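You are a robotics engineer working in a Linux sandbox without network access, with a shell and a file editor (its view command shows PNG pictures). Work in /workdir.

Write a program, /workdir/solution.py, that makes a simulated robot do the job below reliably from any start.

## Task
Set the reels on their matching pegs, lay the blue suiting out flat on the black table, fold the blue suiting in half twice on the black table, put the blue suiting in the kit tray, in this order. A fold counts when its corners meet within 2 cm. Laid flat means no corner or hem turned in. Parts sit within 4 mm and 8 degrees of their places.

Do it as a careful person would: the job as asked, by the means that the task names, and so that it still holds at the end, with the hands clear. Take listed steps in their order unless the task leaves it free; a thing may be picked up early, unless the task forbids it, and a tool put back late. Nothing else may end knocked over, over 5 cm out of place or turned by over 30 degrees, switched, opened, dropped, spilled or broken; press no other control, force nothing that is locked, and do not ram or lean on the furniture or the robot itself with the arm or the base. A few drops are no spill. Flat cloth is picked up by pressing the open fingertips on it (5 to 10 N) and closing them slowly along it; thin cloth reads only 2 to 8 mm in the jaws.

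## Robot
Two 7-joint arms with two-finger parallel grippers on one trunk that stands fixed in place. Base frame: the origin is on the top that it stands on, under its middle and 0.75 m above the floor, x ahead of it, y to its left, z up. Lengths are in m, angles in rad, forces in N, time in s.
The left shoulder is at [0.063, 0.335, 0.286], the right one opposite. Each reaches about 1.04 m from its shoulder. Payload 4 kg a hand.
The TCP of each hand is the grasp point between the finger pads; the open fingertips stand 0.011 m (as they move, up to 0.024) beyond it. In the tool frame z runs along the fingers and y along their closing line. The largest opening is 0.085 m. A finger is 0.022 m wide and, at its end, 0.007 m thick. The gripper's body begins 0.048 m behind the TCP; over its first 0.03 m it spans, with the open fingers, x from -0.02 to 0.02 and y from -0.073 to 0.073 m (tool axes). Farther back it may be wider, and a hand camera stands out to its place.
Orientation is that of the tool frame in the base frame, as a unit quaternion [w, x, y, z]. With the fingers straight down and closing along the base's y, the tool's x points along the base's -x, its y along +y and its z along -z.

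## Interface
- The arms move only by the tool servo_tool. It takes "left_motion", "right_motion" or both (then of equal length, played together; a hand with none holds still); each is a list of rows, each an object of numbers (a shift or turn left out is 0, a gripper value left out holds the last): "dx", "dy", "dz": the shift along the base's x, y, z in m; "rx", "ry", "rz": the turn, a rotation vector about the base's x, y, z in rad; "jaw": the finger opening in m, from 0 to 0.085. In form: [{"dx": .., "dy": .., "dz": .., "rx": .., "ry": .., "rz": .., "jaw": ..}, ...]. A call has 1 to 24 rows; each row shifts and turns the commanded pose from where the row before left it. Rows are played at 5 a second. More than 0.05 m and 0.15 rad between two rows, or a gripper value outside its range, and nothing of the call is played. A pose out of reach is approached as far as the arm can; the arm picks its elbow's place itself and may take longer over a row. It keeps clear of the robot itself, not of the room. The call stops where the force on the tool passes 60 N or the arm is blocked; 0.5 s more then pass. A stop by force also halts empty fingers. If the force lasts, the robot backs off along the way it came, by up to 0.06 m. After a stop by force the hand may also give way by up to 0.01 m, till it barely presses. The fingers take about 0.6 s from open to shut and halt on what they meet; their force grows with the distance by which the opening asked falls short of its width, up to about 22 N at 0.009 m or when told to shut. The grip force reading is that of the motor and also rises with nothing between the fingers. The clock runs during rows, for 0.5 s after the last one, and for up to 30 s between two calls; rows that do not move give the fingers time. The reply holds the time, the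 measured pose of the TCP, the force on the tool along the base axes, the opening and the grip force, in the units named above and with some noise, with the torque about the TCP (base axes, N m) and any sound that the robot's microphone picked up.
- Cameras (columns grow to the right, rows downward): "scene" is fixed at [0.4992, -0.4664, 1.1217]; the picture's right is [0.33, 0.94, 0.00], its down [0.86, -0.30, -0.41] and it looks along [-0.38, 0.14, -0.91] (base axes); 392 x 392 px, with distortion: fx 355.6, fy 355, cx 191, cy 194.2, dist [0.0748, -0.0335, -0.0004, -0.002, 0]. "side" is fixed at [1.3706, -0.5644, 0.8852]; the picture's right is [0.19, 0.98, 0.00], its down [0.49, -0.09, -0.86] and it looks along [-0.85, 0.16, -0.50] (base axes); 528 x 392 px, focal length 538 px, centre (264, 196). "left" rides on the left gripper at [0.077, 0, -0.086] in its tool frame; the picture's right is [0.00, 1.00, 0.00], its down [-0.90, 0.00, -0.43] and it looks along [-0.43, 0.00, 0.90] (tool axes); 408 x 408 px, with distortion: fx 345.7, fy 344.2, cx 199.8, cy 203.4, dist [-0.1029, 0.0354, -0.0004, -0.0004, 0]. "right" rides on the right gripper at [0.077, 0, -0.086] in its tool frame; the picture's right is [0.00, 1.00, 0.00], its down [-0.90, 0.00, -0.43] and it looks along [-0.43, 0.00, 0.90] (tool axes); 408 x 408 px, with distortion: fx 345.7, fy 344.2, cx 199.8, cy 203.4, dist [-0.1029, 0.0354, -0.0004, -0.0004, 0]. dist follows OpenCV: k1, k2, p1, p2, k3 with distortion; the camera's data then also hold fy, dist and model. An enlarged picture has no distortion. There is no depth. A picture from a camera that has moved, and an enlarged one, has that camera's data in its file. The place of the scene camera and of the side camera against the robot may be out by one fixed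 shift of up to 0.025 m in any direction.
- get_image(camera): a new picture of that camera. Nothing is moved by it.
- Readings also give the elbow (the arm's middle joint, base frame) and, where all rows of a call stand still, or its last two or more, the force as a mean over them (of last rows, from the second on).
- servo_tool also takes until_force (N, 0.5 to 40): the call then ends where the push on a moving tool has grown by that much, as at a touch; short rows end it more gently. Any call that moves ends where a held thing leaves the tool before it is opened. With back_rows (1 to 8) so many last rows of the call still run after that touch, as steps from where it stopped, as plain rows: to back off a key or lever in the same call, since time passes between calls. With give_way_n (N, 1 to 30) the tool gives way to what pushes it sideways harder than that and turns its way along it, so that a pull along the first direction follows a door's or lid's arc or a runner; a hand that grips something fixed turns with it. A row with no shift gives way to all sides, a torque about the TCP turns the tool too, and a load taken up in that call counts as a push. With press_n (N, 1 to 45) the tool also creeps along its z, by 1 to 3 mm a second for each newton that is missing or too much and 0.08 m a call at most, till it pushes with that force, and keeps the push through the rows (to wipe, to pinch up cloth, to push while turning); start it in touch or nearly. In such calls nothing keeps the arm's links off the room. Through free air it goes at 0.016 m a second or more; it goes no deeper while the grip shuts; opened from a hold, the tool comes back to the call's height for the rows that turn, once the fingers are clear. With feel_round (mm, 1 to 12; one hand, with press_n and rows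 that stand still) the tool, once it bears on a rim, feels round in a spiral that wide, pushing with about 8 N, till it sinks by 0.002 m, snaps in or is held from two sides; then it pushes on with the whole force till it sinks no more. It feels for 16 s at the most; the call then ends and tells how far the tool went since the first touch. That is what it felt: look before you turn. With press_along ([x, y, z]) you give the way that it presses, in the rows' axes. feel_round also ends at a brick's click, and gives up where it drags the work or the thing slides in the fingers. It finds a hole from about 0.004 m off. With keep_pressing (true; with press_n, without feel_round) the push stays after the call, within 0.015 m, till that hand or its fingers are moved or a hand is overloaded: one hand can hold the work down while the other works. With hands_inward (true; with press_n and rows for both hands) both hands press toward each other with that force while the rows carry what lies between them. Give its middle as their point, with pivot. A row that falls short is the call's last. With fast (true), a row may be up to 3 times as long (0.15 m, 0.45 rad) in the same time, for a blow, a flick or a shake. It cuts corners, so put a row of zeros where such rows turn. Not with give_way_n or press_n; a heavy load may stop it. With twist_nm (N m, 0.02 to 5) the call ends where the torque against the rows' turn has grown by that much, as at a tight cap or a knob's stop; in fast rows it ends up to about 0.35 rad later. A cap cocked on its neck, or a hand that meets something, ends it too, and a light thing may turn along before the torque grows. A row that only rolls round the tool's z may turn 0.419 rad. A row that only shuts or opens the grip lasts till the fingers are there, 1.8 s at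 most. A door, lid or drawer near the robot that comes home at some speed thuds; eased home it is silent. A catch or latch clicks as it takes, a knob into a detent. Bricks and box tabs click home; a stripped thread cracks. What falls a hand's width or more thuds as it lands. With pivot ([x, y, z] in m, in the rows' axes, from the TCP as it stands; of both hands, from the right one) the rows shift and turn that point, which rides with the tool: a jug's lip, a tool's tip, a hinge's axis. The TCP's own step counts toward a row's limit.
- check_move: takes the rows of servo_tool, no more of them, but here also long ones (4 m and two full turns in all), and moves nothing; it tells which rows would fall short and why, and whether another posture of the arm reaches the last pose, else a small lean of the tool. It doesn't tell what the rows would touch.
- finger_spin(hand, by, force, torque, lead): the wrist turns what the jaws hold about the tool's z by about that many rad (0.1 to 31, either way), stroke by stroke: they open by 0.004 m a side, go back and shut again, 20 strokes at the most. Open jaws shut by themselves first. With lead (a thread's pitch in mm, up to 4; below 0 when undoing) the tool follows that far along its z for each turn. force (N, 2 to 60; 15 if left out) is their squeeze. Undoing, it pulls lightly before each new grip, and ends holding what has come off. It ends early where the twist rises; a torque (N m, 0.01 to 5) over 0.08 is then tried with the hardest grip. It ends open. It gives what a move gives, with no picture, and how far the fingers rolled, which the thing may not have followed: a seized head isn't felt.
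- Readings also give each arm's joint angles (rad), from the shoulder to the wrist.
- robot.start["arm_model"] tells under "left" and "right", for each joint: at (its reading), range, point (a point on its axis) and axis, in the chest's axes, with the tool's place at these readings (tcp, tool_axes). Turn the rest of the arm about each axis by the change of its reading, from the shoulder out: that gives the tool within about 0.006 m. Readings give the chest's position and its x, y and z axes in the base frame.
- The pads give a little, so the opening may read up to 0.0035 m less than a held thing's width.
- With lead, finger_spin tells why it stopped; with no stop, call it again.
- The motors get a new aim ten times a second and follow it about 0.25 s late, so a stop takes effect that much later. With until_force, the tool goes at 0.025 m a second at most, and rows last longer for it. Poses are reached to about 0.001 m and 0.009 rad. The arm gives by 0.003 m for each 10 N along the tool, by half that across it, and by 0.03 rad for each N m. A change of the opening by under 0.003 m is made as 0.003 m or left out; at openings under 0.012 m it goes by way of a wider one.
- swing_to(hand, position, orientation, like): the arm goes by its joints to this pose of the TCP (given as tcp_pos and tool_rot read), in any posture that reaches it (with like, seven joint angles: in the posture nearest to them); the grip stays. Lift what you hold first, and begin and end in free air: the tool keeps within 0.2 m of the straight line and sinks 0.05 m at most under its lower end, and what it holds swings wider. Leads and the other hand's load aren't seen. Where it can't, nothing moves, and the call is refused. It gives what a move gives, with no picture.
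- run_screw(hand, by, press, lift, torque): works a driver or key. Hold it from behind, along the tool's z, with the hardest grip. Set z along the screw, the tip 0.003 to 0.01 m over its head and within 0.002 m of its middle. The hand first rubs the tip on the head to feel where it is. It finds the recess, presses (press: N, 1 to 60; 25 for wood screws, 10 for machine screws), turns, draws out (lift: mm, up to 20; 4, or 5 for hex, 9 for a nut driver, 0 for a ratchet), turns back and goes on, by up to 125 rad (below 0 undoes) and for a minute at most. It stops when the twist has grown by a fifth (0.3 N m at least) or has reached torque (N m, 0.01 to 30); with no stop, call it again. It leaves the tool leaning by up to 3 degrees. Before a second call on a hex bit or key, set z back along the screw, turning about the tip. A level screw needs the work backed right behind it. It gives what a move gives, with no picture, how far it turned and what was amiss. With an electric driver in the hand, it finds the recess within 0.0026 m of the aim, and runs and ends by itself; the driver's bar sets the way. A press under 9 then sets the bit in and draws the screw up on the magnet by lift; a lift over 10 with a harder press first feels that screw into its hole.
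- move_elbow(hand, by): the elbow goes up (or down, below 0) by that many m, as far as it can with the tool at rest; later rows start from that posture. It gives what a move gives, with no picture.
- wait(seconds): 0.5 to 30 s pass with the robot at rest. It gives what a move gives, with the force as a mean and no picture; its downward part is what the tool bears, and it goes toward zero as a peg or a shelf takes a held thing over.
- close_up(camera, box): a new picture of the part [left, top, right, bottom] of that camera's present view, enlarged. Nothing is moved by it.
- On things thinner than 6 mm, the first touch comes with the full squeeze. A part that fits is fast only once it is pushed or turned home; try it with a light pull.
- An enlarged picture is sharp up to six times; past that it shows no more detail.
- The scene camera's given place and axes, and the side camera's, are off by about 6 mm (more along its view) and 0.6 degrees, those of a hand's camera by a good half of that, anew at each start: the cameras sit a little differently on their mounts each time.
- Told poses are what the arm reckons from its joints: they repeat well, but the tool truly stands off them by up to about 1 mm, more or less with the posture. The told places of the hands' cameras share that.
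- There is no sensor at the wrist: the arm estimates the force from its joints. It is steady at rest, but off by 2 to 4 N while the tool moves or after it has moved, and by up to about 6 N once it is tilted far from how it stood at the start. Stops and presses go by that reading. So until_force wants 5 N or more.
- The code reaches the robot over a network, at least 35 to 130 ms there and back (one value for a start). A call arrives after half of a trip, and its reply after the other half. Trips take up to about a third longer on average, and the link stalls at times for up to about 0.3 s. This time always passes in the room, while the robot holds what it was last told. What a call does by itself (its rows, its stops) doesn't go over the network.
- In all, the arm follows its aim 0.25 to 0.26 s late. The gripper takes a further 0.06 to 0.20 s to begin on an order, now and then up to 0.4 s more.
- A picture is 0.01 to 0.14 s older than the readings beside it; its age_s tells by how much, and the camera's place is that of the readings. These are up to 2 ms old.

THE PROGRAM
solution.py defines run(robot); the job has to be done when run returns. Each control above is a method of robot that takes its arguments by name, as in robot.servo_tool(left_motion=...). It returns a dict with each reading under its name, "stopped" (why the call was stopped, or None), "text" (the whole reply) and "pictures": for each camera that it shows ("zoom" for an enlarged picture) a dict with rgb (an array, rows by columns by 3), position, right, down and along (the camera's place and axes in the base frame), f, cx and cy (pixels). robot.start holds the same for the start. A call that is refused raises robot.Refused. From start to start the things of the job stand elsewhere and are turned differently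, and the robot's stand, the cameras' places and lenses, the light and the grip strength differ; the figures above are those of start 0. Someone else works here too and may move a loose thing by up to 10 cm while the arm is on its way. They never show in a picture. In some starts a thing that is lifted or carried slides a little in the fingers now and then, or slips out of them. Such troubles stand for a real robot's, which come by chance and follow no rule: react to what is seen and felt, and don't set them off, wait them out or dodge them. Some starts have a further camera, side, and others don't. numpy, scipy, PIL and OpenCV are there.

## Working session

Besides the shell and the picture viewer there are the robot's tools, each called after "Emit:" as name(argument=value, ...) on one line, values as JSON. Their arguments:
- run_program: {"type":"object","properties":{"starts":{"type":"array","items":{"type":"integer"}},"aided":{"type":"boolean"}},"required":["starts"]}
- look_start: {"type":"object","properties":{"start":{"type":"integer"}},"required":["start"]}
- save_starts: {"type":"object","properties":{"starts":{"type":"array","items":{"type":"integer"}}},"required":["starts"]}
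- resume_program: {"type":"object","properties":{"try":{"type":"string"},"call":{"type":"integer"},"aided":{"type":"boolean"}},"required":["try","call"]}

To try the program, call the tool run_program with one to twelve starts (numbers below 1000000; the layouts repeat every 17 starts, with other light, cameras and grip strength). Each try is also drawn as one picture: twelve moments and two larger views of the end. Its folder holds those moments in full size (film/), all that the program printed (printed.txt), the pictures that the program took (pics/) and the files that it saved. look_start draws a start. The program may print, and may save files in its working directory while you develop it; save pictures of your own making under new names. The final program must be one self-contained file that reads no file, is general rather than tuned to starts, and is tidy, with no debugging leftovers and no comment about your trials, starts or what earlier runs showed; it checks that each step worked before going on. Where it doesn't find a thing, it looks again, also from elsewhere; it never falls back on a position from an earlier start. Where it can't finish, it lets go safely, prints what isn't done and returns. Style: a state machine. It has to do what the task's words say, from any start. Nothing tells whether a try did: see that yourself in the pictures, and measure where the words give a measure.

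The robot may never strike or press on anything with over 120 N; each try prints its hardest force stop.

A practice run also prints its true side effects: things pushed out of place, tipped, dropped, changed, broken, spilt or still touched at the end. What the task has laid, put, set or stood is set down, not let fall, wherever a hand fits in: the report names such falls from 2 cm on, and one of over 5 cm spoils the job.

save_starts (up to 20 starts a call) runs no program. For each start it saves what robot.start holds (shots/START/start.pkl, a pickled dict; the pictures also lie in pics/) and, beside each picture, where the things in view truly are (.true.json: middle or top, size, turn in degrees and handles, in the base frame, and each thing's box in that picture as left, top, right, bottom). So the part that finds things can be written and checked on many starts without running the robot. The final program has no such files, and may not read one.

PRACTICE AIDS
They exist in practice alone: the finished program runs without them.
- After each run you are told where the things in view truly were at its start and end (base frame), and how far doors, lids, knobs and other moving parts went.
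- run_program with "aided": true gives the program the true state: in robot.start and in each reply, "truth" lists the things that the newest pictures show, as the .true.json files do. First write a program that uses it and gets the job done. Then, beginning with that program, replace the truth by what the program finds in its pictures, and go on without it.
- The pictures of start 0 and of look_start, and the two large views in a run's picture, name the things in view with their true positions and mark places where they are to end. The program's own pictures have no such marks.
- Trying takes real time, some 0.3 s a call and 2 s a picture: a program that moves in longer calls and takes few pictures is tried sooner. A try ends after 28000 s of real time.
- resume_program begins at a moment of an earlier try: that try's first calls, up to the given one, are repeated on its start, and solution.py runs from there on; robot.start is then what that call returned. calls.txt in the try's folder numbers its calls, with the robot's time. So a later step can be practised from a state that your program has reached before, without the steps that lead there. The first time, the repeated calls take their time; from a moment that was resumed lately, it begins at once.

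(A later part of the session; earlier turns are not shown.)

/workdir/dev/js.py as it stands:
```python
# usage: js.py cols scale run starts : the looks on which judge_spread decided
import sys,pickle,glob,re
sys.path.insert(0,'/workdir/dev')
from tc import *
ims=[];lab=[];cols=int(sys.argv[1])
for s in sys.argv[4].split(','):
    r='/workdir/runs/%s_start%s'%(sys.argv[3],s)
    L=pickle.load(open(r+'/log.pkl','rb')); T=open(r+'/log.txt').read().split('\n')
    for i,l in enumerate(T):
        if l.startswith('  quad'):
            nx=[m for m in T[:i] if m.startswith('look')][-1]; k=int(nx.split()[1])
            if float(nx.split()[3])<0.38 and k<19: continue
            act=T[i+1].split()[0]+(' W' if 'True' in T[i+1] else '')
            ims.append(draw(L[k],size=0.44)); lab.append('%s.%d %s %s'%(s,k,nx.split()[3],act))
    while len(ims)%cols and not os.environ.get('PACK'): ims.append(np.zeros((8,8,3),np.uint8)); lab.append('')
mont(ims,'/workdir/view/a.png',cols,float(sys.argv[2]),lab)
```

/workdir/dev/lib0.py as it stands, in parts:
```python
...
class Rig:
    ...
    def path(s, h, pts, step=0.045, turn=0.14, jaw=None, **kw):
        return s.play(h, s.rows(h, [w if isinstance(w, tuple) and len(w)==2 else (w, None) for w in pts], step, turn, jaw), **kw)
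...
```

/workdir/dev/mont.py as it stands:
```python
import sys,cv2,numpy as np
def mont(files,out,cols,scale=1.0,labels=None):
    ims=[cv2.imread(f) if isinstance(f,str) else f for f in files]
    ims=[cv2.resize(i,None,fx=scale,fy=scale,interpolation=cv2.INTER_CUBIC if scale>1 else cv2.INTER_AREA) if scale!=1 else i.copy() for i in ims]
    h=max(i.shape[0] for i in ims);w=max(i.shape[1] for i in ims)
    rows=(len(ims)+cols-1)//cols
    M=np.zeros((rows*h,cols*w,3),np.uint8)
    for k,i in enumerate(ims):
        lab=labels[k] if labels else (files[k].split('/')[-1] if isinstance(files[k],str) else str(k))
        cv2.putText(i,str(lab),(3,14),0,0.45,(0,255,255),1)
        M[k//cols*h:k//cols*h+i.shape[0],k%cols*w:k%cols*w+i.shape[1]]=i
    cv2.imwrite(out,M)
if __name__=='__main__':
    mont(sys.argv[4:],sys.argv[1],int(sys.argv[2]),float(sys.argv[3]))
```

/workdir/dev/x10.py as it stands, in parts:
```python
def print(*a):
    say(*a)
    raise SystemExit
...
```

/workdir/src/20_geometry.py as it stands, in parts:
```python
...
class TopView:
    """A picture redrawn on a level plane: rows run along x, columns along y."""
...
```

```bash
cd /workdir; for s in 552 556 559 561; do echo == $s; awk '/T packet/{p++} p>=1' runs/062_start$s/log.txt | head -32 | sed -E 's/\[\[[-0-9, ]+\], \[[-0-9, ]+\], \[[-0-9, ]+\], \[[-0-9, ]+\]\] open/ open/' | cut -c1-170 | grep -v "T tray" | head -26; done
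```

```text
== 552
   T packet  open 0.28 top 0.013 rel [[6, 6, 0], [-4, -4, -1], [-2, 0, 0], [0, 0, 0]] max 14
  packet [0.155, 0.143, 0.15, 0.146] [0.005, 0.002, 0.003] 0.252 t 343.0
   T pushed  open 0.28 top 0.013 rel [[7, 6, 0], [-3, -4, 0], [-2, -1, 0], [-1, -1, 0]] max 14
  hem {'right': [399.0, -597.0]}
   T open  open 0.28 top 0.013 rel [[7, 6, 0], [-3, -4, 0], [-2, -1, 0], [-1, -1, 0]] max 14
   T gripped  open 0.27 top 0.013 rel [[7, 6, 0], [-4, -4, -1], [-2, -2, 0], [-1, -1, 0]] max 14
  gaps [0.0023] [[-2.7, -0.4, 5.5]] 387.9
   T hang  open 0.09 top 0.231 rel [[3, 6, 7], [-1, -4, -5], [-1, 0, -1], [0, 0, -1]] max 16
   T carried  open 0.09 top 0.183 rel [[4, 5, 7], [-2, -4, -5], [-2, 0, 0], [0, 0, -1]] max 16
   T laid  open 0.23 top 0.035 rel [[8, 4, 5], [-2, -1, -5], [-4, -2, 0], [-2, 0, -1]] max 14
  force [-3.8, 0.5, 2.5]
   T left  open 0.24 top 0.033 rel [[10, 5, 0], [-3, -1, -1], [-5, -2, 0], [-2, -1, 0]] max 16
  in tray [[0.045, -0.071], [0.034, 0.083], [-0.1, 0.055], [-0.081, -0.082]] [-0.004, -0.004]
   T packet  open 0.24 top 0.033 rel [[10, 5, 0], [-3, -1, -1], [-5, -2, 0], [-2, -1, 0]] max 16
  packet [0.154, 0.137, 0.139, 0.126] [0.01, 0.007, 0.009] 0.22 t 421.9
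  in tray [[0.045, -0.072], [0.034, 0.083], [-0.101, 0.058], [-0.082, -0.079]] [-0.002, -0.004]
   T packet  open 0.24 top 0.033 rel [[10, 5, 0], [-3, -1, -1], [-5, -2, 0], [-2, -1, 0]] max 16
  packet [0.155, 0.137, 0.138, 0.126] [0.01, 0.007, 0.004] 0.22 t 421.9
  in tray [[0.046, -0.072], [0.034, 0.083], [-0.099, 0.055], [-0.081, -0.084]] [-0.005, -0.005]
   T packet  open 0.24 top 0.033 rel [[10, 5, 0], [-3, -1, -1], [-5, -2, 0], [-2, -1, 0]] max 16
  packet [0.155, 0.136, 0.14, 0.127] [0.011, 0.005, 0.011] 0.221 t 421.9
look 45 open 0.24 top 0.033 [[282, -137, 6], [269, -143, 5], [267, -144, 6], [270, -143, 6]]
  in tray [[0.047, -0.072], [0.036, 0.084], [-0.097, 0.056], [-0.082, -0.081]] [-0.004, -0.006]
   T packet  open 0.24 top 0.033 rel [[10, 5, 0], [-3, -1, -1], [-5, -2, 0], [-2, -1, 0]] max 16
  packet [0.156, 0.136, 0.138, 0.129] [0.01, 0.004, 0.01] 0.221 t 433.2
  pull [0.0015]
== 556
   T packet  open 0.27 top 0.015 rel [[7, 6, 0], [-7, -6, -1], [2, 1, 0], [-1, 0, 0]] max 18
  packet [0.154, 0.149, 0.15, 0.144] [0.008, 0.002, 0.006] 0.253 t 337.6
   T pushed  open 0.27 top 0.015 rel [[7, 5, 0], [-8, -6, 0], [2, 1, 0], [-1, 0, 0]] max 18
  hem {'right': [396.0, -597.0]}
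   T open  open 0.27 top 0.015 rel [[7, 5, 0], [-8, -6, 0], [2, 1, 1], [-1, 0, 0]] max 18
   T gripped  open 0.26 top 0.014 rel [[7, 5, 0], [-8, -6, 0], [2, 1, 0], [-1, 0, 0]] max 18
  gaps [0.0024] [[-1.6, -0.3, 7.4]] 383.3
   T hang  open 0.1 top 0.229 rel [[6, 0, 11], [13, 30, -30], [-10, -15, 11], [-9, -14, 7]] max 65
   T carried  open 0.1 top 0.182 rel [[8, 1, 12], [4, 34, -31], [-6, -17, 12], [-6, -17, 8]] max 67
   T laid  open 0.24 top 0.028 rel [[13, 2, 4], [-23, 8, -3], [6, -5, 1], [5, -5, -3]] max 37
  force [-0.3, -0.4, 0.2]
   T left  open 0.24 top 0.027 rel [[14, 4, 0], [-23, 7, 0], [5, -6, 1], [4, -6, 0]] max 37
  untwist right True [0.81, 1.06, -0.22, 0.83, 0.07, 2.05, -2.06] [-1.07, 0.21, -0.27, 1.83, 0.06, 1.12, -0.79] [-0.0, -0.0, -0.001, -0.003, -0.004, 0.001]
  in tray [[0.045, -0.076], [0.033, 0.08], [-0.106, 0.05], [-0.095, -0.089]] [-0.008, -0.002]
   T packet  open 0.24 top 0.027 rel [[14, 4, 0], [-23, 7, 0], [5, -6, 1], [4, -6, 0]] max 37
  packet [0.157, 0.142, 0.14, 0.141] [0.011, 0.003, 0.015] 0.236 t 419.6
  in tray [[0.046, -0.077], [0.033, 0.079], [-0.104, 0.051], [-0.095, -0.091]] [-0.009, -0.003]
   T packet  open 0.24 top 0.027 rel [[14, 4, 0], [-23, 7, 0], [5, -6, 1], [4, -6, 0]] max 37
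  packet [0.157, 0.14, 0.142, 0.142] [0.011, 0.003, 0.016] 0.238 t 419.6
  in tray [[0.046, -0.075], [0.033, 0.084], [-0.105, 0.05], [-0.096, -0.087]] [-0.007, -0.002]
   T packet  open 0.24 top 0.027 rel [[14, 4, 0], [-23, 7, 0], [5, -6, 1], [4, -6, 0]] max 37
  packet [0.16, 0.142, 0.138, 0.143] [0.013, 0.005, 0.018] 0.238 t 419.6
look 41 open 0.24 top 0.027 [[315, -30, 5], [278, -27, 5], [306, -40, 6], [305, -40, 5]]
  in tray [[0.05, -0.072], [0.038, 0.082], [-0.099, 0.053], [-0.09, -0.084]] [-0.004, -0.007]
   T packet  open 0.24 top 0.027 rel [[14, 4, 0], [-23, 7, 0], [5, -6, 1], [4, -6, 0]] max 37
  packet [0.155, 0.14, 0.137, 0.14] [0.011, 0.003, 0.015] 0.231 t 431.5
== 559
   T packet  open 0.27 top 0.017 rel [[6, 6, 0], [-5, -6, -1], [-1, 1, 1], [1, -1, 0]] max 16
  packet [0.148, 0.151, 0.151, 0.149] [0.007, 0.002, 0.006] 0.256 t 430.3
   T pushed  open 0.27 top 0.017 rel [[6, 6, 0], [-5, -6, 0], [-1, 1, 1], [1, -1, 0]] max 16
  hem {'right': [401.0, -578.0]}
   T open  open 0.27 top 0.017 rel [[6, 6, 0], [-5, -6, 0], [-1, 1, 1], [1, -1, 0]] max 16
   T gripped  open 0.27 top 0.017 rel [[6, 6, 0], [-4, -6, 0], [-2, 2, 1], [0, 0, 0]] max 15
  gaps [0.0024] [[-0.5, 0.4, 10.7]] 475.8
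   T hang  open 0.1 top 0.229 rel [[-4, -1, 9], [16, 7, -8], [-10, -6, 2], [-1, -1, -3]] max 30
   T carried  open 0.1 top 0.183 rel [[-3, 0, 8], [13, 8, -7], [-9, -8, 2], [-1, 0, -3]] max 28
   T laid  open 0.23 top 0.037 rel [[14, -1, 0], [-24, 28, -3], [6, -14, 4], [6, -14, -1]] max 52
  force [1.8, 0.0, 2.2]
   T left  open 0.24 top 0.035 rel [[15, -2, 0], [-24, 31, 0], [4, -14, 1], [6, -14, 0]] max 54
  in tray [[-0.107, 0.069], [-0.096, -0.08], [0.039, -0.052], [0.03, 0.091]] [-0.006, -0.005]
   T packet  open 0.24 top 0.035 rel [[15, -2, 0], [-24, 31, 0], [4, -14, 1], [6, -14, 0]] max 54
  packet [0.149, 0.137, 0.143, 0.139] [0.014, 0.005, 0.023] 0.228 t 508.9
  in tray [[-0.107, 0.069], [-0.098, -0.079], [0.039, -0.052], [0.028, 0.096]] [-0.007, -0.006]
   T packet  open 0.24 top 0.035 rel [[15, -2, 0], [-24, 31, 0], [4, -14, 1], [6, -14, 0]] max 54
  packet [0.149, 0.14, 0.148, 0.138] [0.017, 0.005, 0.026] 0.231 t 508.9
  in tray [[-0.107, 0.069], [-0.097, -0.083], [0.038, -0.054], [0.031, 0.086]] [-0.004, -0.005]
   T packet  open 0.24 top 0.035 rel [[15, -2, 0], [-24, 31, 0], [4, -14, 1], [6, -14, 0]] max 54
  packet [0.152, 0.138, 0.14, 0.139] [0.015, 0.004, 0.023] 0.229 t 508.9
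look 45 open 0.24 top 0.035 [[310, -135, 5], [301, -147, 5], [299, -147, 6], [271, -102, 5]]
  in tray [[-0.105, 0.066], [-0.094, -0.083], [0.042, -0.054], [0.032, 0.085]] [-0.003, -0.003]
   T packet  open 0.24 top 0.035 rel [[15, -2, 0], [-24, 31, 0], [4, -14, 1], [6, -14, 0]] max 54
  packet [0.15, 0.139, 0.14, 0.139] [0.012, 0.004, 0.02] 0.227 t 520.2
  pull [0.0024]
== 561
   T packet  open 0.28 top 0.018 rel [[5, 5, 0], [-3, -6, -1], [-1, 2, 1], [-1, -2, 0]] max 13
  packet [0.153, 0.149, 0.148, 0.144] [0.008, 0.001, 0.001] 0.251 t 530.7
   T pushed  open 0.27 top 0.014 rel [[4, 5, 0], [-3, -6, -1], [-1, 2, 1], [-1, -2, 0]] max 13
  hem {'right': [393.0, -598.0]}
   T open  open 0.27 top 0.014 rel [[4, 5, 0], [-3, -6, -1], [-1, 2, 1], [-1, -2, 0]] max 13
   T gripped  open 0.27 top 0.015 rel [[4, 6, 0], [-3, -6, -1], [-1, 2, 1], [-1, -2, 0]] max 13
  gaps [0.002] [[-0.9, 0.6, 10.3]] 575.9
   T hang  open 0.09 top 0.226 rel [[-5, 0, 5], [21, 11, -8], [-10, -3, 2], [-7, -7, 2]] max 35
   T carried  open 0.09 top 0.181 rel [[-6, -2, 5], [22, 13, -9], [-10, -4, 1], [-7, -8, 2]] max 37
   T laid  open 0.23 top 0.029 rel [[6, 6, 2], [-1, -2, -4], [-5, 0, 1], [-1, -4, 2]] max 13
  force [-0.3, 0.5, 3.1]
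   T left  open 0.24 top 0.028 rel [[8, 6, -1], [-1, -2, -1], [-6, 0, 1], [0, -3, 0]] max 15
  in tray [[-0.107, 0.077], [-0.094, -0.082], [0.043, -0.052], [0.031, 0.084]] [-0.006, -0.003]
   T packet  open 0.24 top 0.028 rel [[8, 6, -1], [-1, -2, -1], [-6, 0, 1], [0, -3, 0]] max 15
  packet [0.159, 0.14, 0.136, 0.138] [0.011, 0.006, 0.009] 0.232 t 610.2
  in tray [[-0.107, 0.076], [-0.094, -0.081], [0.042, -0.056], [0.032, 0.081]] [-0.005, -0.003]
   T packet  open 0.24 top 0.028 rel [[8, 6, -1], [-1, -2, -1], [-6, 0, 1], [0, -3, 0]] max 15
  packet [0.158, 0.138, 0.137, 0.14] [0.01, 0.005, 0.006] 0.232 t 610.2
  in tray [[-0.108, 0.077], [-0.094, -0.082], [0.042, -0.052], [0.029, 0.086]] [-0.007, -0.004]
   T packet  open 0.24 top 0.028 rel [[8, 6, -1], [-1, -2, -1], [-6, 0, 1], [0, -3, 0]] max 15
  packet [0.159, 0.139, 0.138, 0.138] [0.011, 0.005, 0.01] 0.233 t 610.2
look 52 open 0.24 top 0.028 [[252, -154, 5], [261, -146, 5], [253, -155, 6], [247, -152, 7]]
  in tray [[-0.104, 0.071], [-0.091, -0.085], [0.043, -0.057], [0.032, 0.076]] [-0.001, -0.001]
   T packet  open 0.24 top 0.028 rel [[8, 6, -1], [-1, -2, -1], [-6, 0, 1], [0, -3, 0]] max 15
  packet [0.157, 0.137, 0.133, 0.137] [0.01, 0.006, 0.007] 0.224 t 622.4
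  pull [0.0017]
```

```bash
cd /workdir && cat > dev/pk.py <<'EOF'
# usage: pk.py run : the packet on the table, at the hem look, and in the tray
import sys,pickle,glob,re
sys.path.insert(0,'/workdir/dev')
from mont import mont
exec(''.join(open(f).read() for f in sorted(glob.glob('/workdir/src/*.py'))))
ims=[];lab=[]
def tv(e,z,size=0.24,mask=True):
    t=[t for t in e['truth'] if t['name']=='blue suiting'][0]
    v=TopView(e['pic'],t['centre'] if 'centre' in t else t['middle'],size,z,0.001)
    im=np.ascontiguousarray((255*(np.clip(v.rgb/np.percentile(v.rgb,99),0,1))**0.8).astype(np.uint8)[...,::-1])
    for c in t['own_corners']: cv2.drawMarker(im,tuple(int(a) for a in ((np.array(c[:2])-v.origin)/v.step)[::-1]),(255,0,255),cv2.MARKER_CROSS,5,1)
    return im
for s in sys.argv[2].split(','):
    r='/workdir/runs/%s_start%s'%(sys.argv[1],s)
    L=pickle.load(open(r+'/log.pkl','rb')); T=open(r+'/log.txt').read().split('\n')
    i=[i for i,l in enumerate(T) if l.startswith('  packet')][0]
    k=int([m for m in T[:i] if m.startswith('look')][-1].split()[1])
    ims.append(tv(L[k],0.002)); lab.append(s+' table')
    ims.append(cv2.resize(np.ascontiguousarray(L[k+4]['pic']['rgb'][...,::-1]),(240,240),interpolation=cv2.INTER_AREA)); lab.append('hem')
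    for j in (5,6,7): ims.append(tv(L[k+j],0.006)); lab.append('tray')
    if k+8<len(L): ims.append(tv(L[k+8],0.006)); lab.append('next')
    else: ims.append(np.zeros((240,240,3),np.uint8)); lab.append('')
mont(ims,'/workdir/view/a.png',6,1.0,lab)
EOF
python dev/pk.py 062 552,556,559,561,558
```

```text
(no output)
```

View /workdir/view/a.png

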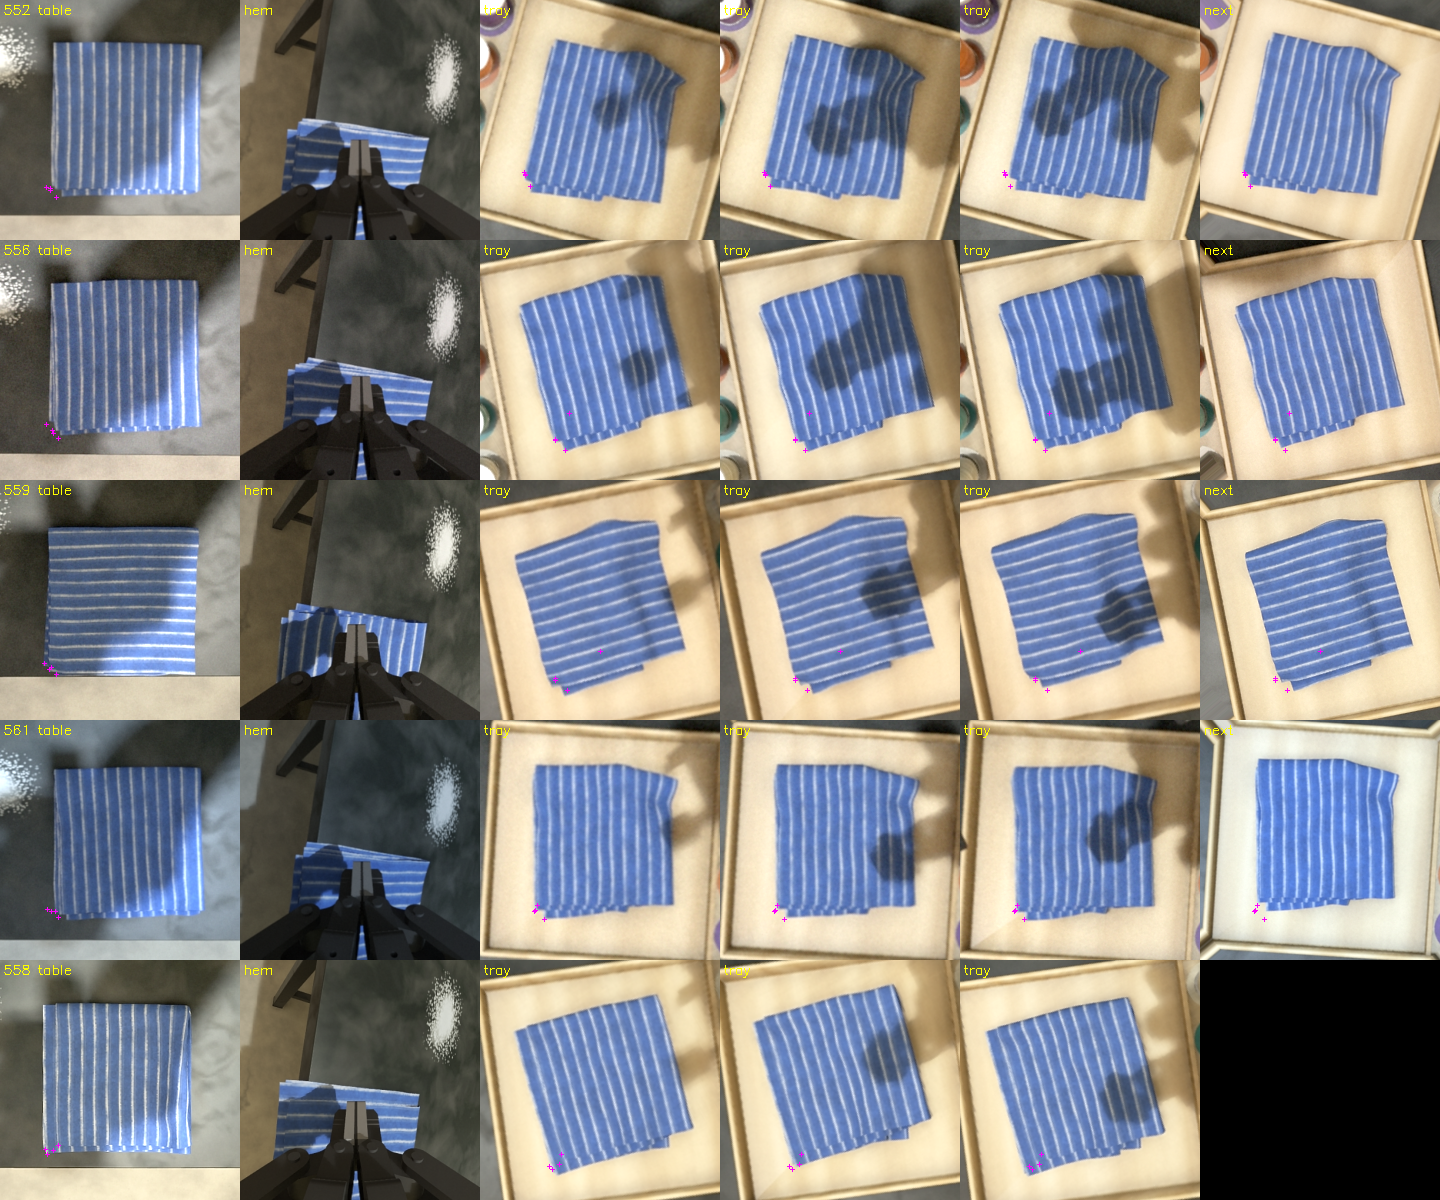

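```bash
cd /workdir && cat > dev/f2.py <<'EOF'
# usage: f2.py runs : offsets of the lower pair (C1-C0) and held pair (C2-C3) through fold 2, and the transfer
import sys,glob,re
import numpy as np
for run in sys.argv[1:]:
  for r in sorted(glob.glob('/workdir/runs/'+run+'*')):
    T=open(r+'/log.txt').read().split('\n')
    for i,l in enumerate(T):
        if l.startswith('  packet') and not any(m.startswith('  in tray') for m in T[i-2:i]):
            j=max(k for k in range(i) if T[k].startswith('   T strip'))
            j0=max(k for k in range(j) if T[k].startswith('   T strip'))
            o=r[-3:]+' '
            def C(m): return np.array(eval(m[m.index('[['):m.index(']]')+2]))
            c=C(T[j0]); d0,d1=c[1]-c[0],c[2]-c[3]; o+='f1 (%d,%d)(%d,%d) '%(d0[1],-d0[0],d1[1],-d1[0])
            for m in T[j:i]:
                if m.startswith('   T') and m.split()[1] in ('strip','gripped','hang','back','look','packet'):
                    c=C(m); a=c[1]-c[0]; b=c[2]-c[3]; t=m.split()[1]
                    o+='%s(%d,%d%s)'%(t[:2],a[0],a[1],',%d'%a[2] if t in('hang','back') else '')
                    if t in('gripped','packet'): o+='(%d,%d)'%(b[0],b[1])
                    if t=='packet': u=(c[2]+c[3]-c[0]-c[1])/2; o+=' up(%d,%d) max %s top %s'%(u[0],u[1],m.split()[-1],m.split('top')[1].split()[0])
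                    o+=' '
            tr=[m for m in T[i:] if m.startswith('   T left')][:1]
            if tr: o+='| tray %s top %s'%(tr[0].split()[-1],tr[0].split('top')[1].split()[0])
            print(o)
EOF
python dev/f2.py 055 059 062; cat dev/oh.py | head -20
```

```text
510 f1 (-6,4)(-21,5) st(-6,5) gr(-5,5)(-22,6) ha(-63,54,-11) ba(13,59,-34) lo(12,60) pa(31,64)(-99,76) up(-70,17) max 0.02 top 0.02 
511 f1 (-1,4)(-10,-2) st(-3,6) gr(-3,6)(-8,-3) ha(-23,3,-3) ba(-1,-1,-2) lo(-1,-1) pa(-1,-2)(-8,-1) up(0,5) max 8 top 0.012 | tray 11 top 0.018
513 f1 (-1,-1)(-4,4) st(-3,0) gr(-3,0)(-4,3) ha(-6,-1,-4) ba(2,-2,-2) lo(2,-2) pa(3,-2)(-5,3) up(3,6) max 9 top 0.012 | tray 11 top 0.017
515 f1 (2,1)(2,9) st(2,2) gr(2,2)(0,10) ha(-10,4,-2) ba(0,2,-1) lo(-1,2) pa(0,1)(-2,9) up(1,6) max 11 top 0.013 | tray 10 top 0.018
516 f1 (11,0)(5,7) st(9,2) gr(9,3)(4,9) ha(-22,0,7) ba(-12,-1,-3) lo(-12,-1) pa(-12,-2)(-2,7) up(4,8) max 16 top 0.017 | tray 12 top 0.02
517 f1 (11,-1)(4,5) st(11,0) gr(11,0)(3,3) ha(-16,-10,12) ba(-13,-7,6) lo(-13,-7) pa(-13,-9)(0,1) up(0,1) max 16 top 0.013 
519 f1 (2,1)(-3,-2) st(-1,4) gr(0,4)(-1,-1) ha(-13,2,0) ba(-2,0,-3) lo(-1,-1) pa(-1,-1)(-7,-3) up(-1,5) max 7 top 0.011 | tray 10 top 0.017
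520 f1 (5,-4)(2,1) st(5,-3) gr(5,-3)(20,-7) ha(-11,-6,7) ba(-7,-6,-1) lo(-7,-6) pa(-7,-5)(5,-6) up(1,13) max 19 top 0.013 | tray 19 top 0.018
521 f1 (7,-2)(-2,4) st(6,-1) gr(6,0)(-1,4) ha(-18,2,0) ba(-4,-1,-1) lo(-4,-1) pa(-4,0)(-4,3) up(3,9) max 11 top 0.012 | tray 10 top 0.017
539 f1 (-6,0)(-6,-3) st(-6,0) gr(-5,1)(-5,-2) ha(-29,-4,-3) ba(3,-1,-4) lo(2,-1) pa(3,0)(-6,-3) up(0,-5) max 9 top 0.012 | tray 13 top 0.017
540 f1 (4,-2)(5,-3) st(3,-1) gr(4,-1)(24,-11) ha(-11,-7,9) ba(-8,-7,-1) lo(-8,-7) pa(-8,-8)(6,-10) up(-3,4) max 17 top 0.015 | tray 18 top 0.016
542 f1 (-5,1)(-1,2) st(-5,1) gr(-5,1)(-1,3) ha(-11,2,-5) ba(2,-1,-1) lo(2,-1) pa(3,-1)(-3,3) up(1,-1) max 5 top 0.014 | tray 7 top 0.016
545 f1 (1,0)(-1,-6) st(0,0) gr(-1,1)(0,-6) ha(-25,-3,-1) ba(-1,-1,-1) lo(-1,-1) pa(-2,-2)(-4,-4) up(-1,-3) max 7 top 0.01 | tray 10 top 0.016
547 f1 (-8,3)(-4,-1) st(-8,2) gr(-7,2)(-3,1) ha(-18,-4,-5) ba(2,-2,-1) lo(2,-2) pa(2,-2)(-4,1) up(2,0) max 5 top 0.011 | tray 7 top 0.017
548 f1 (-5,6)(-10,-1) st(-6,7) gr(-6,7)(-9,-1) ha(-8,10,-7) ba(5,2,-1) lo(5,2) pa(5,2)(-9,0) up(0,0) max 9 top 0.012 | tray 13 top 0.018
549 f1 (-2,1)(-6,-3) st(-2,2) gr(-3,3)(-6,-2) ha(-8,3,-2) ba(1,1,-3) lo(0,1) pa(-1,0)(-9,-4) up(-2,-10) max 14 top 0.014 | tray 14 top 0.018
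551 f1 (-2,2)(-1,8) st(-3,3) gr(-2,3)(-1,8) ha(-12,3,-3) ba(1,1,-1) lo(2,1) ba(1,1,-1) lo(2,1) pa(1,0)(-4,7) up(0,2) max 8 top 0.012 | tray 7 top 0.016
552 f1 (-3,7)(0,4) st(-2,6) gr(0,7)(0,-1) ha(-37,-19,6) ba(-11,-10,-1) lo(-11,-10) pa(-10,-10)(-2,0) up(-3,-1) max 14 top 0.013 | tray 16 top 0.033
553 f1 (3,3)(2,11) st(4,4) gr(5,3)(3,13) ha(-39,1,2) ba(-4,-4,-1) lo(-4,-4) pa(-5,-3)(0,12) up(5,8) max 18 top 0.017 | tray 13 top 0.018
554 f1 (1,10)(-1,1) st(1,11) gr(1,11)(2,-3) ha(-26,10,0) ba(-3,1,-4) lo(-3,1) pa(-3,1)(-4,-3) up(0,3) max 6 top 0.009 | tray 7 top 0.015
555 f1 (-2,5)(-3,4) st(-3,7) gr(-3,7)(-1,7) ha(-11,7,-5) ba(2,3,-1) lo(2,3) pa(2,3)(-3,6) up(0,0) max 6 top 0.02 | tray 7 top 0.024
556 f1 (6,3)(5,2) st(6,3) gr(6,3)(6,1) ha(-18,-12,14) ba(-15,-10,1) lo(-15,-10) pa(-14,-12)(3,1) up(0,0) max 18 top 0.015 | tray 37 top 0.027
558 f1 (-1,9)(-7,11) st(-2,10) gr(-1,10)(-6,12) ha(-9,13,-2) ba(1,10,-1) lo(1,10) pa(1,9)(-9,12) up(0,3) max 15 top 0.027 | tray 18 top 0.028
559 f1 (0,3)(-7,3) st(0,2) gr(1,3)(1,1) ha(-24,-6,8) ba(-11,-11,-1) lo(-11,-11) pa(-11,-12)(-2,2) up(0,0) max 16 top 0.017 | tray 54 top 0.035
560 f1 (1,-1)(-1,5) st(1,0) gr(2,-1)(-1,5) ha(-5,3,-1) ba(1,1,-1) lo(0,1) pa(0,0)(-4,5) up(0,3) max 6 top 0.012 | tray 9 top 0.023
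561 f1 (0,4)(2,3) st(-1,5) gr(0,5)(0,4) ha(-12,-8,6) ba(-7,-11,0) lo(-7,-11) pa(-8,-11)(0,4) up(-2,0) max 13 top 0.018 | tray 15 top 0.028
562 f1 (-1,4)(-6,-2) st(-2,5) gr(-1,6)(-4,-1) ha(-16,4,-1) ba(-3,2,-1) lo(-3,3) pa(-3,3)(-5,-2) up(-1,0) max 5 top 0.009 | tray 7 top 0.016
import sys,glob,re,numpy as np
for run in sys.argv[1:]:
  for r in sorted(glob.glob('/workdir/runs/'+run+'*')):
    T=open(r+'/log.txt').read().split('\n'); out=[]
    for i,l in enumerate(T):
        if 'T flat' in l: out.append('| err%s'%np.array(eval(l[l.index('true')+4:]))[1:3,0].tolist())
        if l.startswith('  edge'): out.append('e%.0f'%(1000*np.median(eval(l[6:l.index(']')+1]))))
        if 'T pushed' in l:
            C=np.array(eval(l[l.index('[['):l.index(']]')+2])); F=C[C[:,0]>370]; F=F[np.argsort(-F[:,1])]
            L=np.hypot(F[:,0]-380,np.minimum(F[:,2],0))*(1+0.06*np.abs(np.arctan2(np.minimum(F[:,2],0),F[:,0]-380)))
            h=[m for m in T[i:i+4] if m.startswith('  hem')]
            if len(F)==2: out.append('%s%s'%(' '.join('%.0f/%d'%(a,z) for a,z in zip(L,F[:,2])), [int(v[0]) if v else None for v in eval(h[0][5:]).values()] if h else ''))
    print(r[-3:],' '.join(out).replace(', ',','))
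```

```bash
cd /workdir && grep -h "felt\|  edge" runs/062_*/log.txt | paste - - | cut -c1-130 | head -14; echo; awk '/FLAT/{p++} p==1' runs/062_start555/log.txt | head -24 | cut -c1-200; echo; grep -B3 -A3 "push_out: the left" runs/062_start553/log.txt | cut -c1-260; echo; head -16 runs/062_start560/log.txt | cut -c1-200; tail -12 runs/062_start561/log.txt | cut -c1-220; tail -12 runs/062_start561/calls.txt
```

```text
  edge [0.375, 0.3788, 0.378] 217.7	  felt True 0.3797 seen 0.378 [2.4, -0.6, 0.5] 226.2
  edge [0.3785, 0.3783, 0.3797] 174.2	  felt True 0.3798 seen 0.3785 [1.0, 0.8, 0.3] 182.7
  edge [0.3798, 0.3799, 0.3796] 762.2	  edge [0.3805, 0.3798, 0.3807] 516.3
  felt True 0.3802 seen 0.3805 [1.3, 1.9, 0.6] 525.4	  edge [0.3802, 0.3798, 0.3796] 555.6
  edge [0.385, 0.3823, 0.3823] 335.5	  felt True 0.3805 seen 0.3823 [-0.3, 0.2, 0.7] 344.7
  edge [0.378, 0.3775, 0.3778] 163.3	  felt True 0.3805 seen 0.3778 [3.2, 1.5, -0.3] 172.2
  edge [0.3805, 0.3797, 0.3798] 379.9	  edge [0.3757, 0.3762, 0.3768] 180.1
  felt True 0.3793 seen 0.3762 [1.2, 1.3, 0.1] 188.9	  edge [0.38, 0.381, 0.3812] 666.8
  felt True 0.3794 seen 0.381 [0.5, -2.1, -0.2] 676.9	  edge [0.3788, 0.3787, 0.379] 167.1
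  felt True 0.3799 seen 0.3788 [1.1, -2.0, 0.4] 175.6	  edge [0.3805, 0.3794, 0.3788] 281.3
  felt True 0.3805 seen 0.3794 [1.7, 0.7, 0.3] 289.7	  edge [0.3767, 0.3759, 0.376] 487.9
  felt True 0.3796 seen 0.376 [2.7, 1.8, 0.5] 496.0	  edge [0.3797, 0.3746, 0.3747] 377.8
  felt True 0.3804 seen 0.3747 [1.8, -0.7, 0.8] 386.1	  edge [0.381, 0.3787, 0.3799] 168.9
  felt True 0.3801 seen 0.3799 [0.5, 0.5, -0.1] 177.5	

  FLAT
   T flat [[52, -765, 1], [347, -781, 0], [360, -494, 0], [66, -470, 3]] open 1.0 top 0.006 seen-true [[2, -2], [-4, 0], [-4, -2], [-3, -2]]
  edge [0.378, 0.3775, 0.3778] 163.3
  felt True 0.3805 seen 0.3778 [3.2, 1.5, -0.3] 172.2
   T pushed [[110, -705, 1], [395, -712, -15], [399, -419, -16], [110, -412, 3]] open 0.97 top 0.006 
  hem {'left': [401.0, -422.0], 'right': [397.0, -711.0]}
   T open [[110, -705, 1], [395, -712, -15], [399, -419, -16], [110, -412, 3]] open 0.97 top 0.006 
   T gripped [[110, -705, 1], [401, -710, 0], [397, -424, 6], [110, -412, 3]] open 0.98 top 0.011 
  gaps [0.0013, 0.0013] [[1.1, -0.7, 1.4], [3.0, -0.1, 2.1]] 201.4
   T hang [[433, -705, 9], [429, -710, 298], [421, -424, 301], [409, -418, 11]] open 0.14 top 0.301 R [-4, -5, 289] L [12, -6, 290]
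   T back [[397, -702, -10], [252, -710, 143], [244, -424, 146], [390, -410, -10]] open 0.58 top 0.146 
  hem {'left': [392.0, -413.0], 'right': [394.0, -704.0]}
   T look [[397, -702, -10], [335, -709, 53], [326, -424, 55], [391, -410, -9]] open 0.55 top 0.055 
   T back [[387, -703, 0], [251, -709, 143], [245, -424, 146], [382, -410, 0]] open 0.56 top 0.146 
  hem {'left': [382.0, -413.0], 'right': [382.0, -705.0]}
   T look [[387, -703, 0], [334, -710, 53], [327, -424, 55], [382, -410, 0]] open 0.57 top 0.055 
   T laid [[397, -698, -22], [381, -707, 16], [369, -416, 21], [390, -406, -7]] open 0.53 top 0.021 R [-16, -9, 38] L [-21, -10, 28]
  aside 0.006 223.2 [[2.6, -1.3, 2.1], [1.4, -0.9, 0.9]]
   T left [[397, -698, -22], [383, -707, 1], [371, -414, 2], [391, -406, -6]] open 0.54 top 0.014 R [-14, -9, 23] L [-20, -8, 8]
look 26 open 0.54 top 0.014 [[383, -707, 1], [397, -698, -22], [391, -406, -6], [371, -414, 2]]
  draw in [-0.037, 0.0]
look 27 open 0.56 top 0.013 [[349, -706, 1], [375, -697, 0], [358, -408, 0], [335, -416, 2]]
   T strip [[375, -697, 0], [349, -706, 1], [335, -416, 2], [358, -408, 0]] open 0.56 top 0.013 R [-26, -9, 1] L [-23, -8, 2]
  strip [0.157, 0.287, 0.157, 0.301] [0.007, 0.003, 0.0] 0.538

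  felt True 0.3802 seen 0.3805 [1.3, 1.9, 0.6] 525.4
  SHORT {'left': [0.001, -0.002, 0.008, 0.001, 0.006, -0.004]} of [[0.319, -0.495, 0.043, 1.545, 0.541, 0.0]] [1.2, 1.3, -0.0, 0.4, -0.2, 0.9, 0.5] [-0.9, 0.8, 0.2, 1.5, -0.3, 1.0, -0.3] [[0.6, 2.5, 1.3]] 532.0
  SHORT {'left': [-0.001, 0.002, -0.009, -0.002, -0.011, 0.007]} of [[0.319, -0.495, 0.043, 1.545, 0.541, 0.0]] [1.2, 1.4, -0.0, 0.4, -0.3, 0.9, 0.5] [-0.9, 0.8, 0.2, 1.5, -0.3, 1.0, -0.3] [[0.3, 1.2, -2.1]] 533.5
push_out: the left hand fell short of its pose 533.5
   T trouble [[61, -759, 0], [354, -763, 4], [364, -477, 1], [68, -464, 3]] open 1.0 top 0.014 
look 35 open 1.0 top 0.014 [[354, -763, 4], [364, -477, 1], [68, -464, 3], [61, -759, 0]]
  quad [0.298, 0.287, 0.298, 0.296] 0.002 dents [] area 0.988 margin 0.01 True

in hand 1 [[-2.6, 0.8]] disc [1.5, -1.9] gap 0.0348 t 22.8
in hand 0 [[-2.3, -0.6]] disc [1.4, -2.0] gap 0.0348 t 36.2
set_reel: the reel has slid in the fingers 50.3
   T trouble [[-44, -736, 0], [-28, -631, 0], [5, -647, 34], [156, -796, 0]] open 0.35 top 0.042 
in hand 2 [[-0.2, 0.7]] disc [0.8, -0.3] gap 0.0348 t 82.0
set_reel: the reel has slid in the fingers 97.0
   T trouble [[-44, -736, 0], [-28, -631, 0], [5, -647, 34], [156, -796, 0]] open 0.35 top 0.042 
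set_reel: the reel has slid in the fingers 130.6
   T trouble [[-44, -736, 0], [-28, -631, 0], [5, -647, 34], [156, -796, 0]] open 0.35 top 0.042 
in hand 3 [] disc [0.2, -0.6] gap 0.0348 t 164.1
  untwist left False [1.17, 0.76, 0.55, 1.37, -1.09, 0.94, 1.45] [0.8, 0.72, -0.14, 1.34, -0.52, 0.7, 1.12] [0.0, -0.001, 0.001, -0.002, -0.003, 0.0]
look 31 open 0.35 top 0.042 [[-44, -736, 0], [-28, -631, 0], [5, -647, 34], [156, -796, 0]]
  quad [0.213, 0.198, 0.2, 0.132] 0.01 dents [] area 0.348 margin 0.123 False
  pull [0.0021]
look 32 open 0.71 top 0.039 [[254, -688, 39], [166, -757, 0], [47, -492, 9], [313, -431, 1]]
  quad [0.192, 0.255, 0.288, 0.289] 0.008 dents [] area 0.694 margin 0.044 False
draw_back: too little of the suiting lies on the table 693.5
   T trouble [[362, -627, 1], [354, -602, 1], [271, -498, 0], [263, -598, 0]] open 0.31 top 0.033 
look 55 open 0.22 top 0.051 [[235, -587, 0], [226, -571, 0], [155, -544, 0], [233, -456, 0]]
  quad [0.144, 0.124, 0.141, 0.153] 0.019 dents [] area 0.205 margin 0.051 False
  pull [0.002]
look 56 open 0.37 top 0.03 [[307, -414, 0], [219, -535, 5], [319, -612, 0], [173, -619, 0]]
  quad [0.142, 0.317, 0.155, 0.156] 0.028 dents [] area 0.35 margin 0.037 False
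  pair score 0.221 hem 0.26 [0.0, 0.3] False best 0.221 facing [1.0, -0.2] stalls 0 left [0.304, -0.444] [82.0, 22.0]
  spread [0.0025, 0.002] span 0.249 False t 748.4
look 57 open 0.08 top 0.031 [[374, -471, 18], [439, -539, -59], [376, -535, -261], [364, -549, -166]]
  back [-0.03, 0.0]
{'locate_tray': 1, 'survey_tray': 4, 'take_reel': 4, 'set_reel': 4, 'judge_spread': 13, 'pull_open': 3, 'spread': 6, 'draw_back': 6, 'draw_in': 3, 'swivel': 2, 'gauge_camera': 1, 'feel_edge': 1, 'push_out': 2, 'take_hem'
362 757.8 s servo_tool
363 762.1 s servo_tool
364 762.3 s close_up
365 766.8 s servo_tool
366 768.8 s servo_tool
367 769.8 s servo_tool
368 771.0 s servo_tool
369 772.9 s servo_tool
370 774.7 s servo_tool
371 775.9 s servo_tool
372 776.7 s servo_tool
373 777.5 s servo_tool
```

```bash
cd /workdir && PACK=1 python dev/js.py 8 0.62 062 557,560,554 && grep -h "  smooth" runs/062_start55[347]/log.txt runs/062_start560/log.txt | cut -c1-90
```

```text
  smooth [0.028, -0.755] 0.013 [-0.83, -0.55] [123.0, 0.0, 3.0]
  smooth [0.076, -0.763] 0.013 [-0.64, -0.77] [140.0, 0.0, 3.0]
  smooth [0.058, -0.782] 0.016 [-0.7, -0.71] [135.0, 0.0, 3.0]
  smooth [0.367, -0.736] 0.009 [0.77, -0.64] [50.0, 0.0, -3.0]
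  smooth [0.067, -0.752] 0.036 [-0.72, -0.7] [134.0, 0.0, 3.0]
  smooth [0.065, -0.46] 0.031 [-0.76, 0.65] [49.0, -24.0, 3.0]
  smooth [0.012, -0.42] 0.027 [-0.76, 0.65] [49.0, -32.0, 3.0]
  smooth [0.062, -0.472] 0.022 [-0.67, 0.75] [42.0, -24.0, 3.0]
  smooth [0.032, -0.439] 0.02 [-0.69, 0.72] [44.0, -32.0, 3.0]
  smooth [0.078, -0.46] 0.027 [-0.71, 0.71] [45.0, -32.0, 3.0]
  smooth [0.043, -0.427] 0.022 [-0.73, 0.68] [47.0, -32.0, 3.0]
  smooth [0.06, -0.474] 0.02 [-0.69, 0.73] [43.0, -24.0, 3.0]
  smooth [0.028, -0.442] 0.021 [-0.72, 0.7] [46.0, -32.0, 3.0]
  smooth [0.068, -0.467] 0.025 [-0.74, 0.67] [48.0, -24.0, 3.0]
  smooth [0.366, -0.48] 0.014 [0.69, 0.73] [137.0, 0.0, -3.0]
  smooth [0.051, -0.708] 0.016 [-0.91, -0.41] [114.0, 0.0, 3.0]
  smooth [0.031, -0.467] 0.013 [-0.8, 0.61] [53.0, -24.0, 3.0]
  smooth [0.066, -0.439] 0.044 [-0.63, 0.78] [39.0, -32.0, 3.0]
  smooth [0.051, -0.435] 0.025 [-0.68, 0.73] [43.0, -32.0, 3.0]
  smooth [0.058, -0.479] 0.016 [-0.64, 0.77] [40.0, -24.0, 3.0]
```

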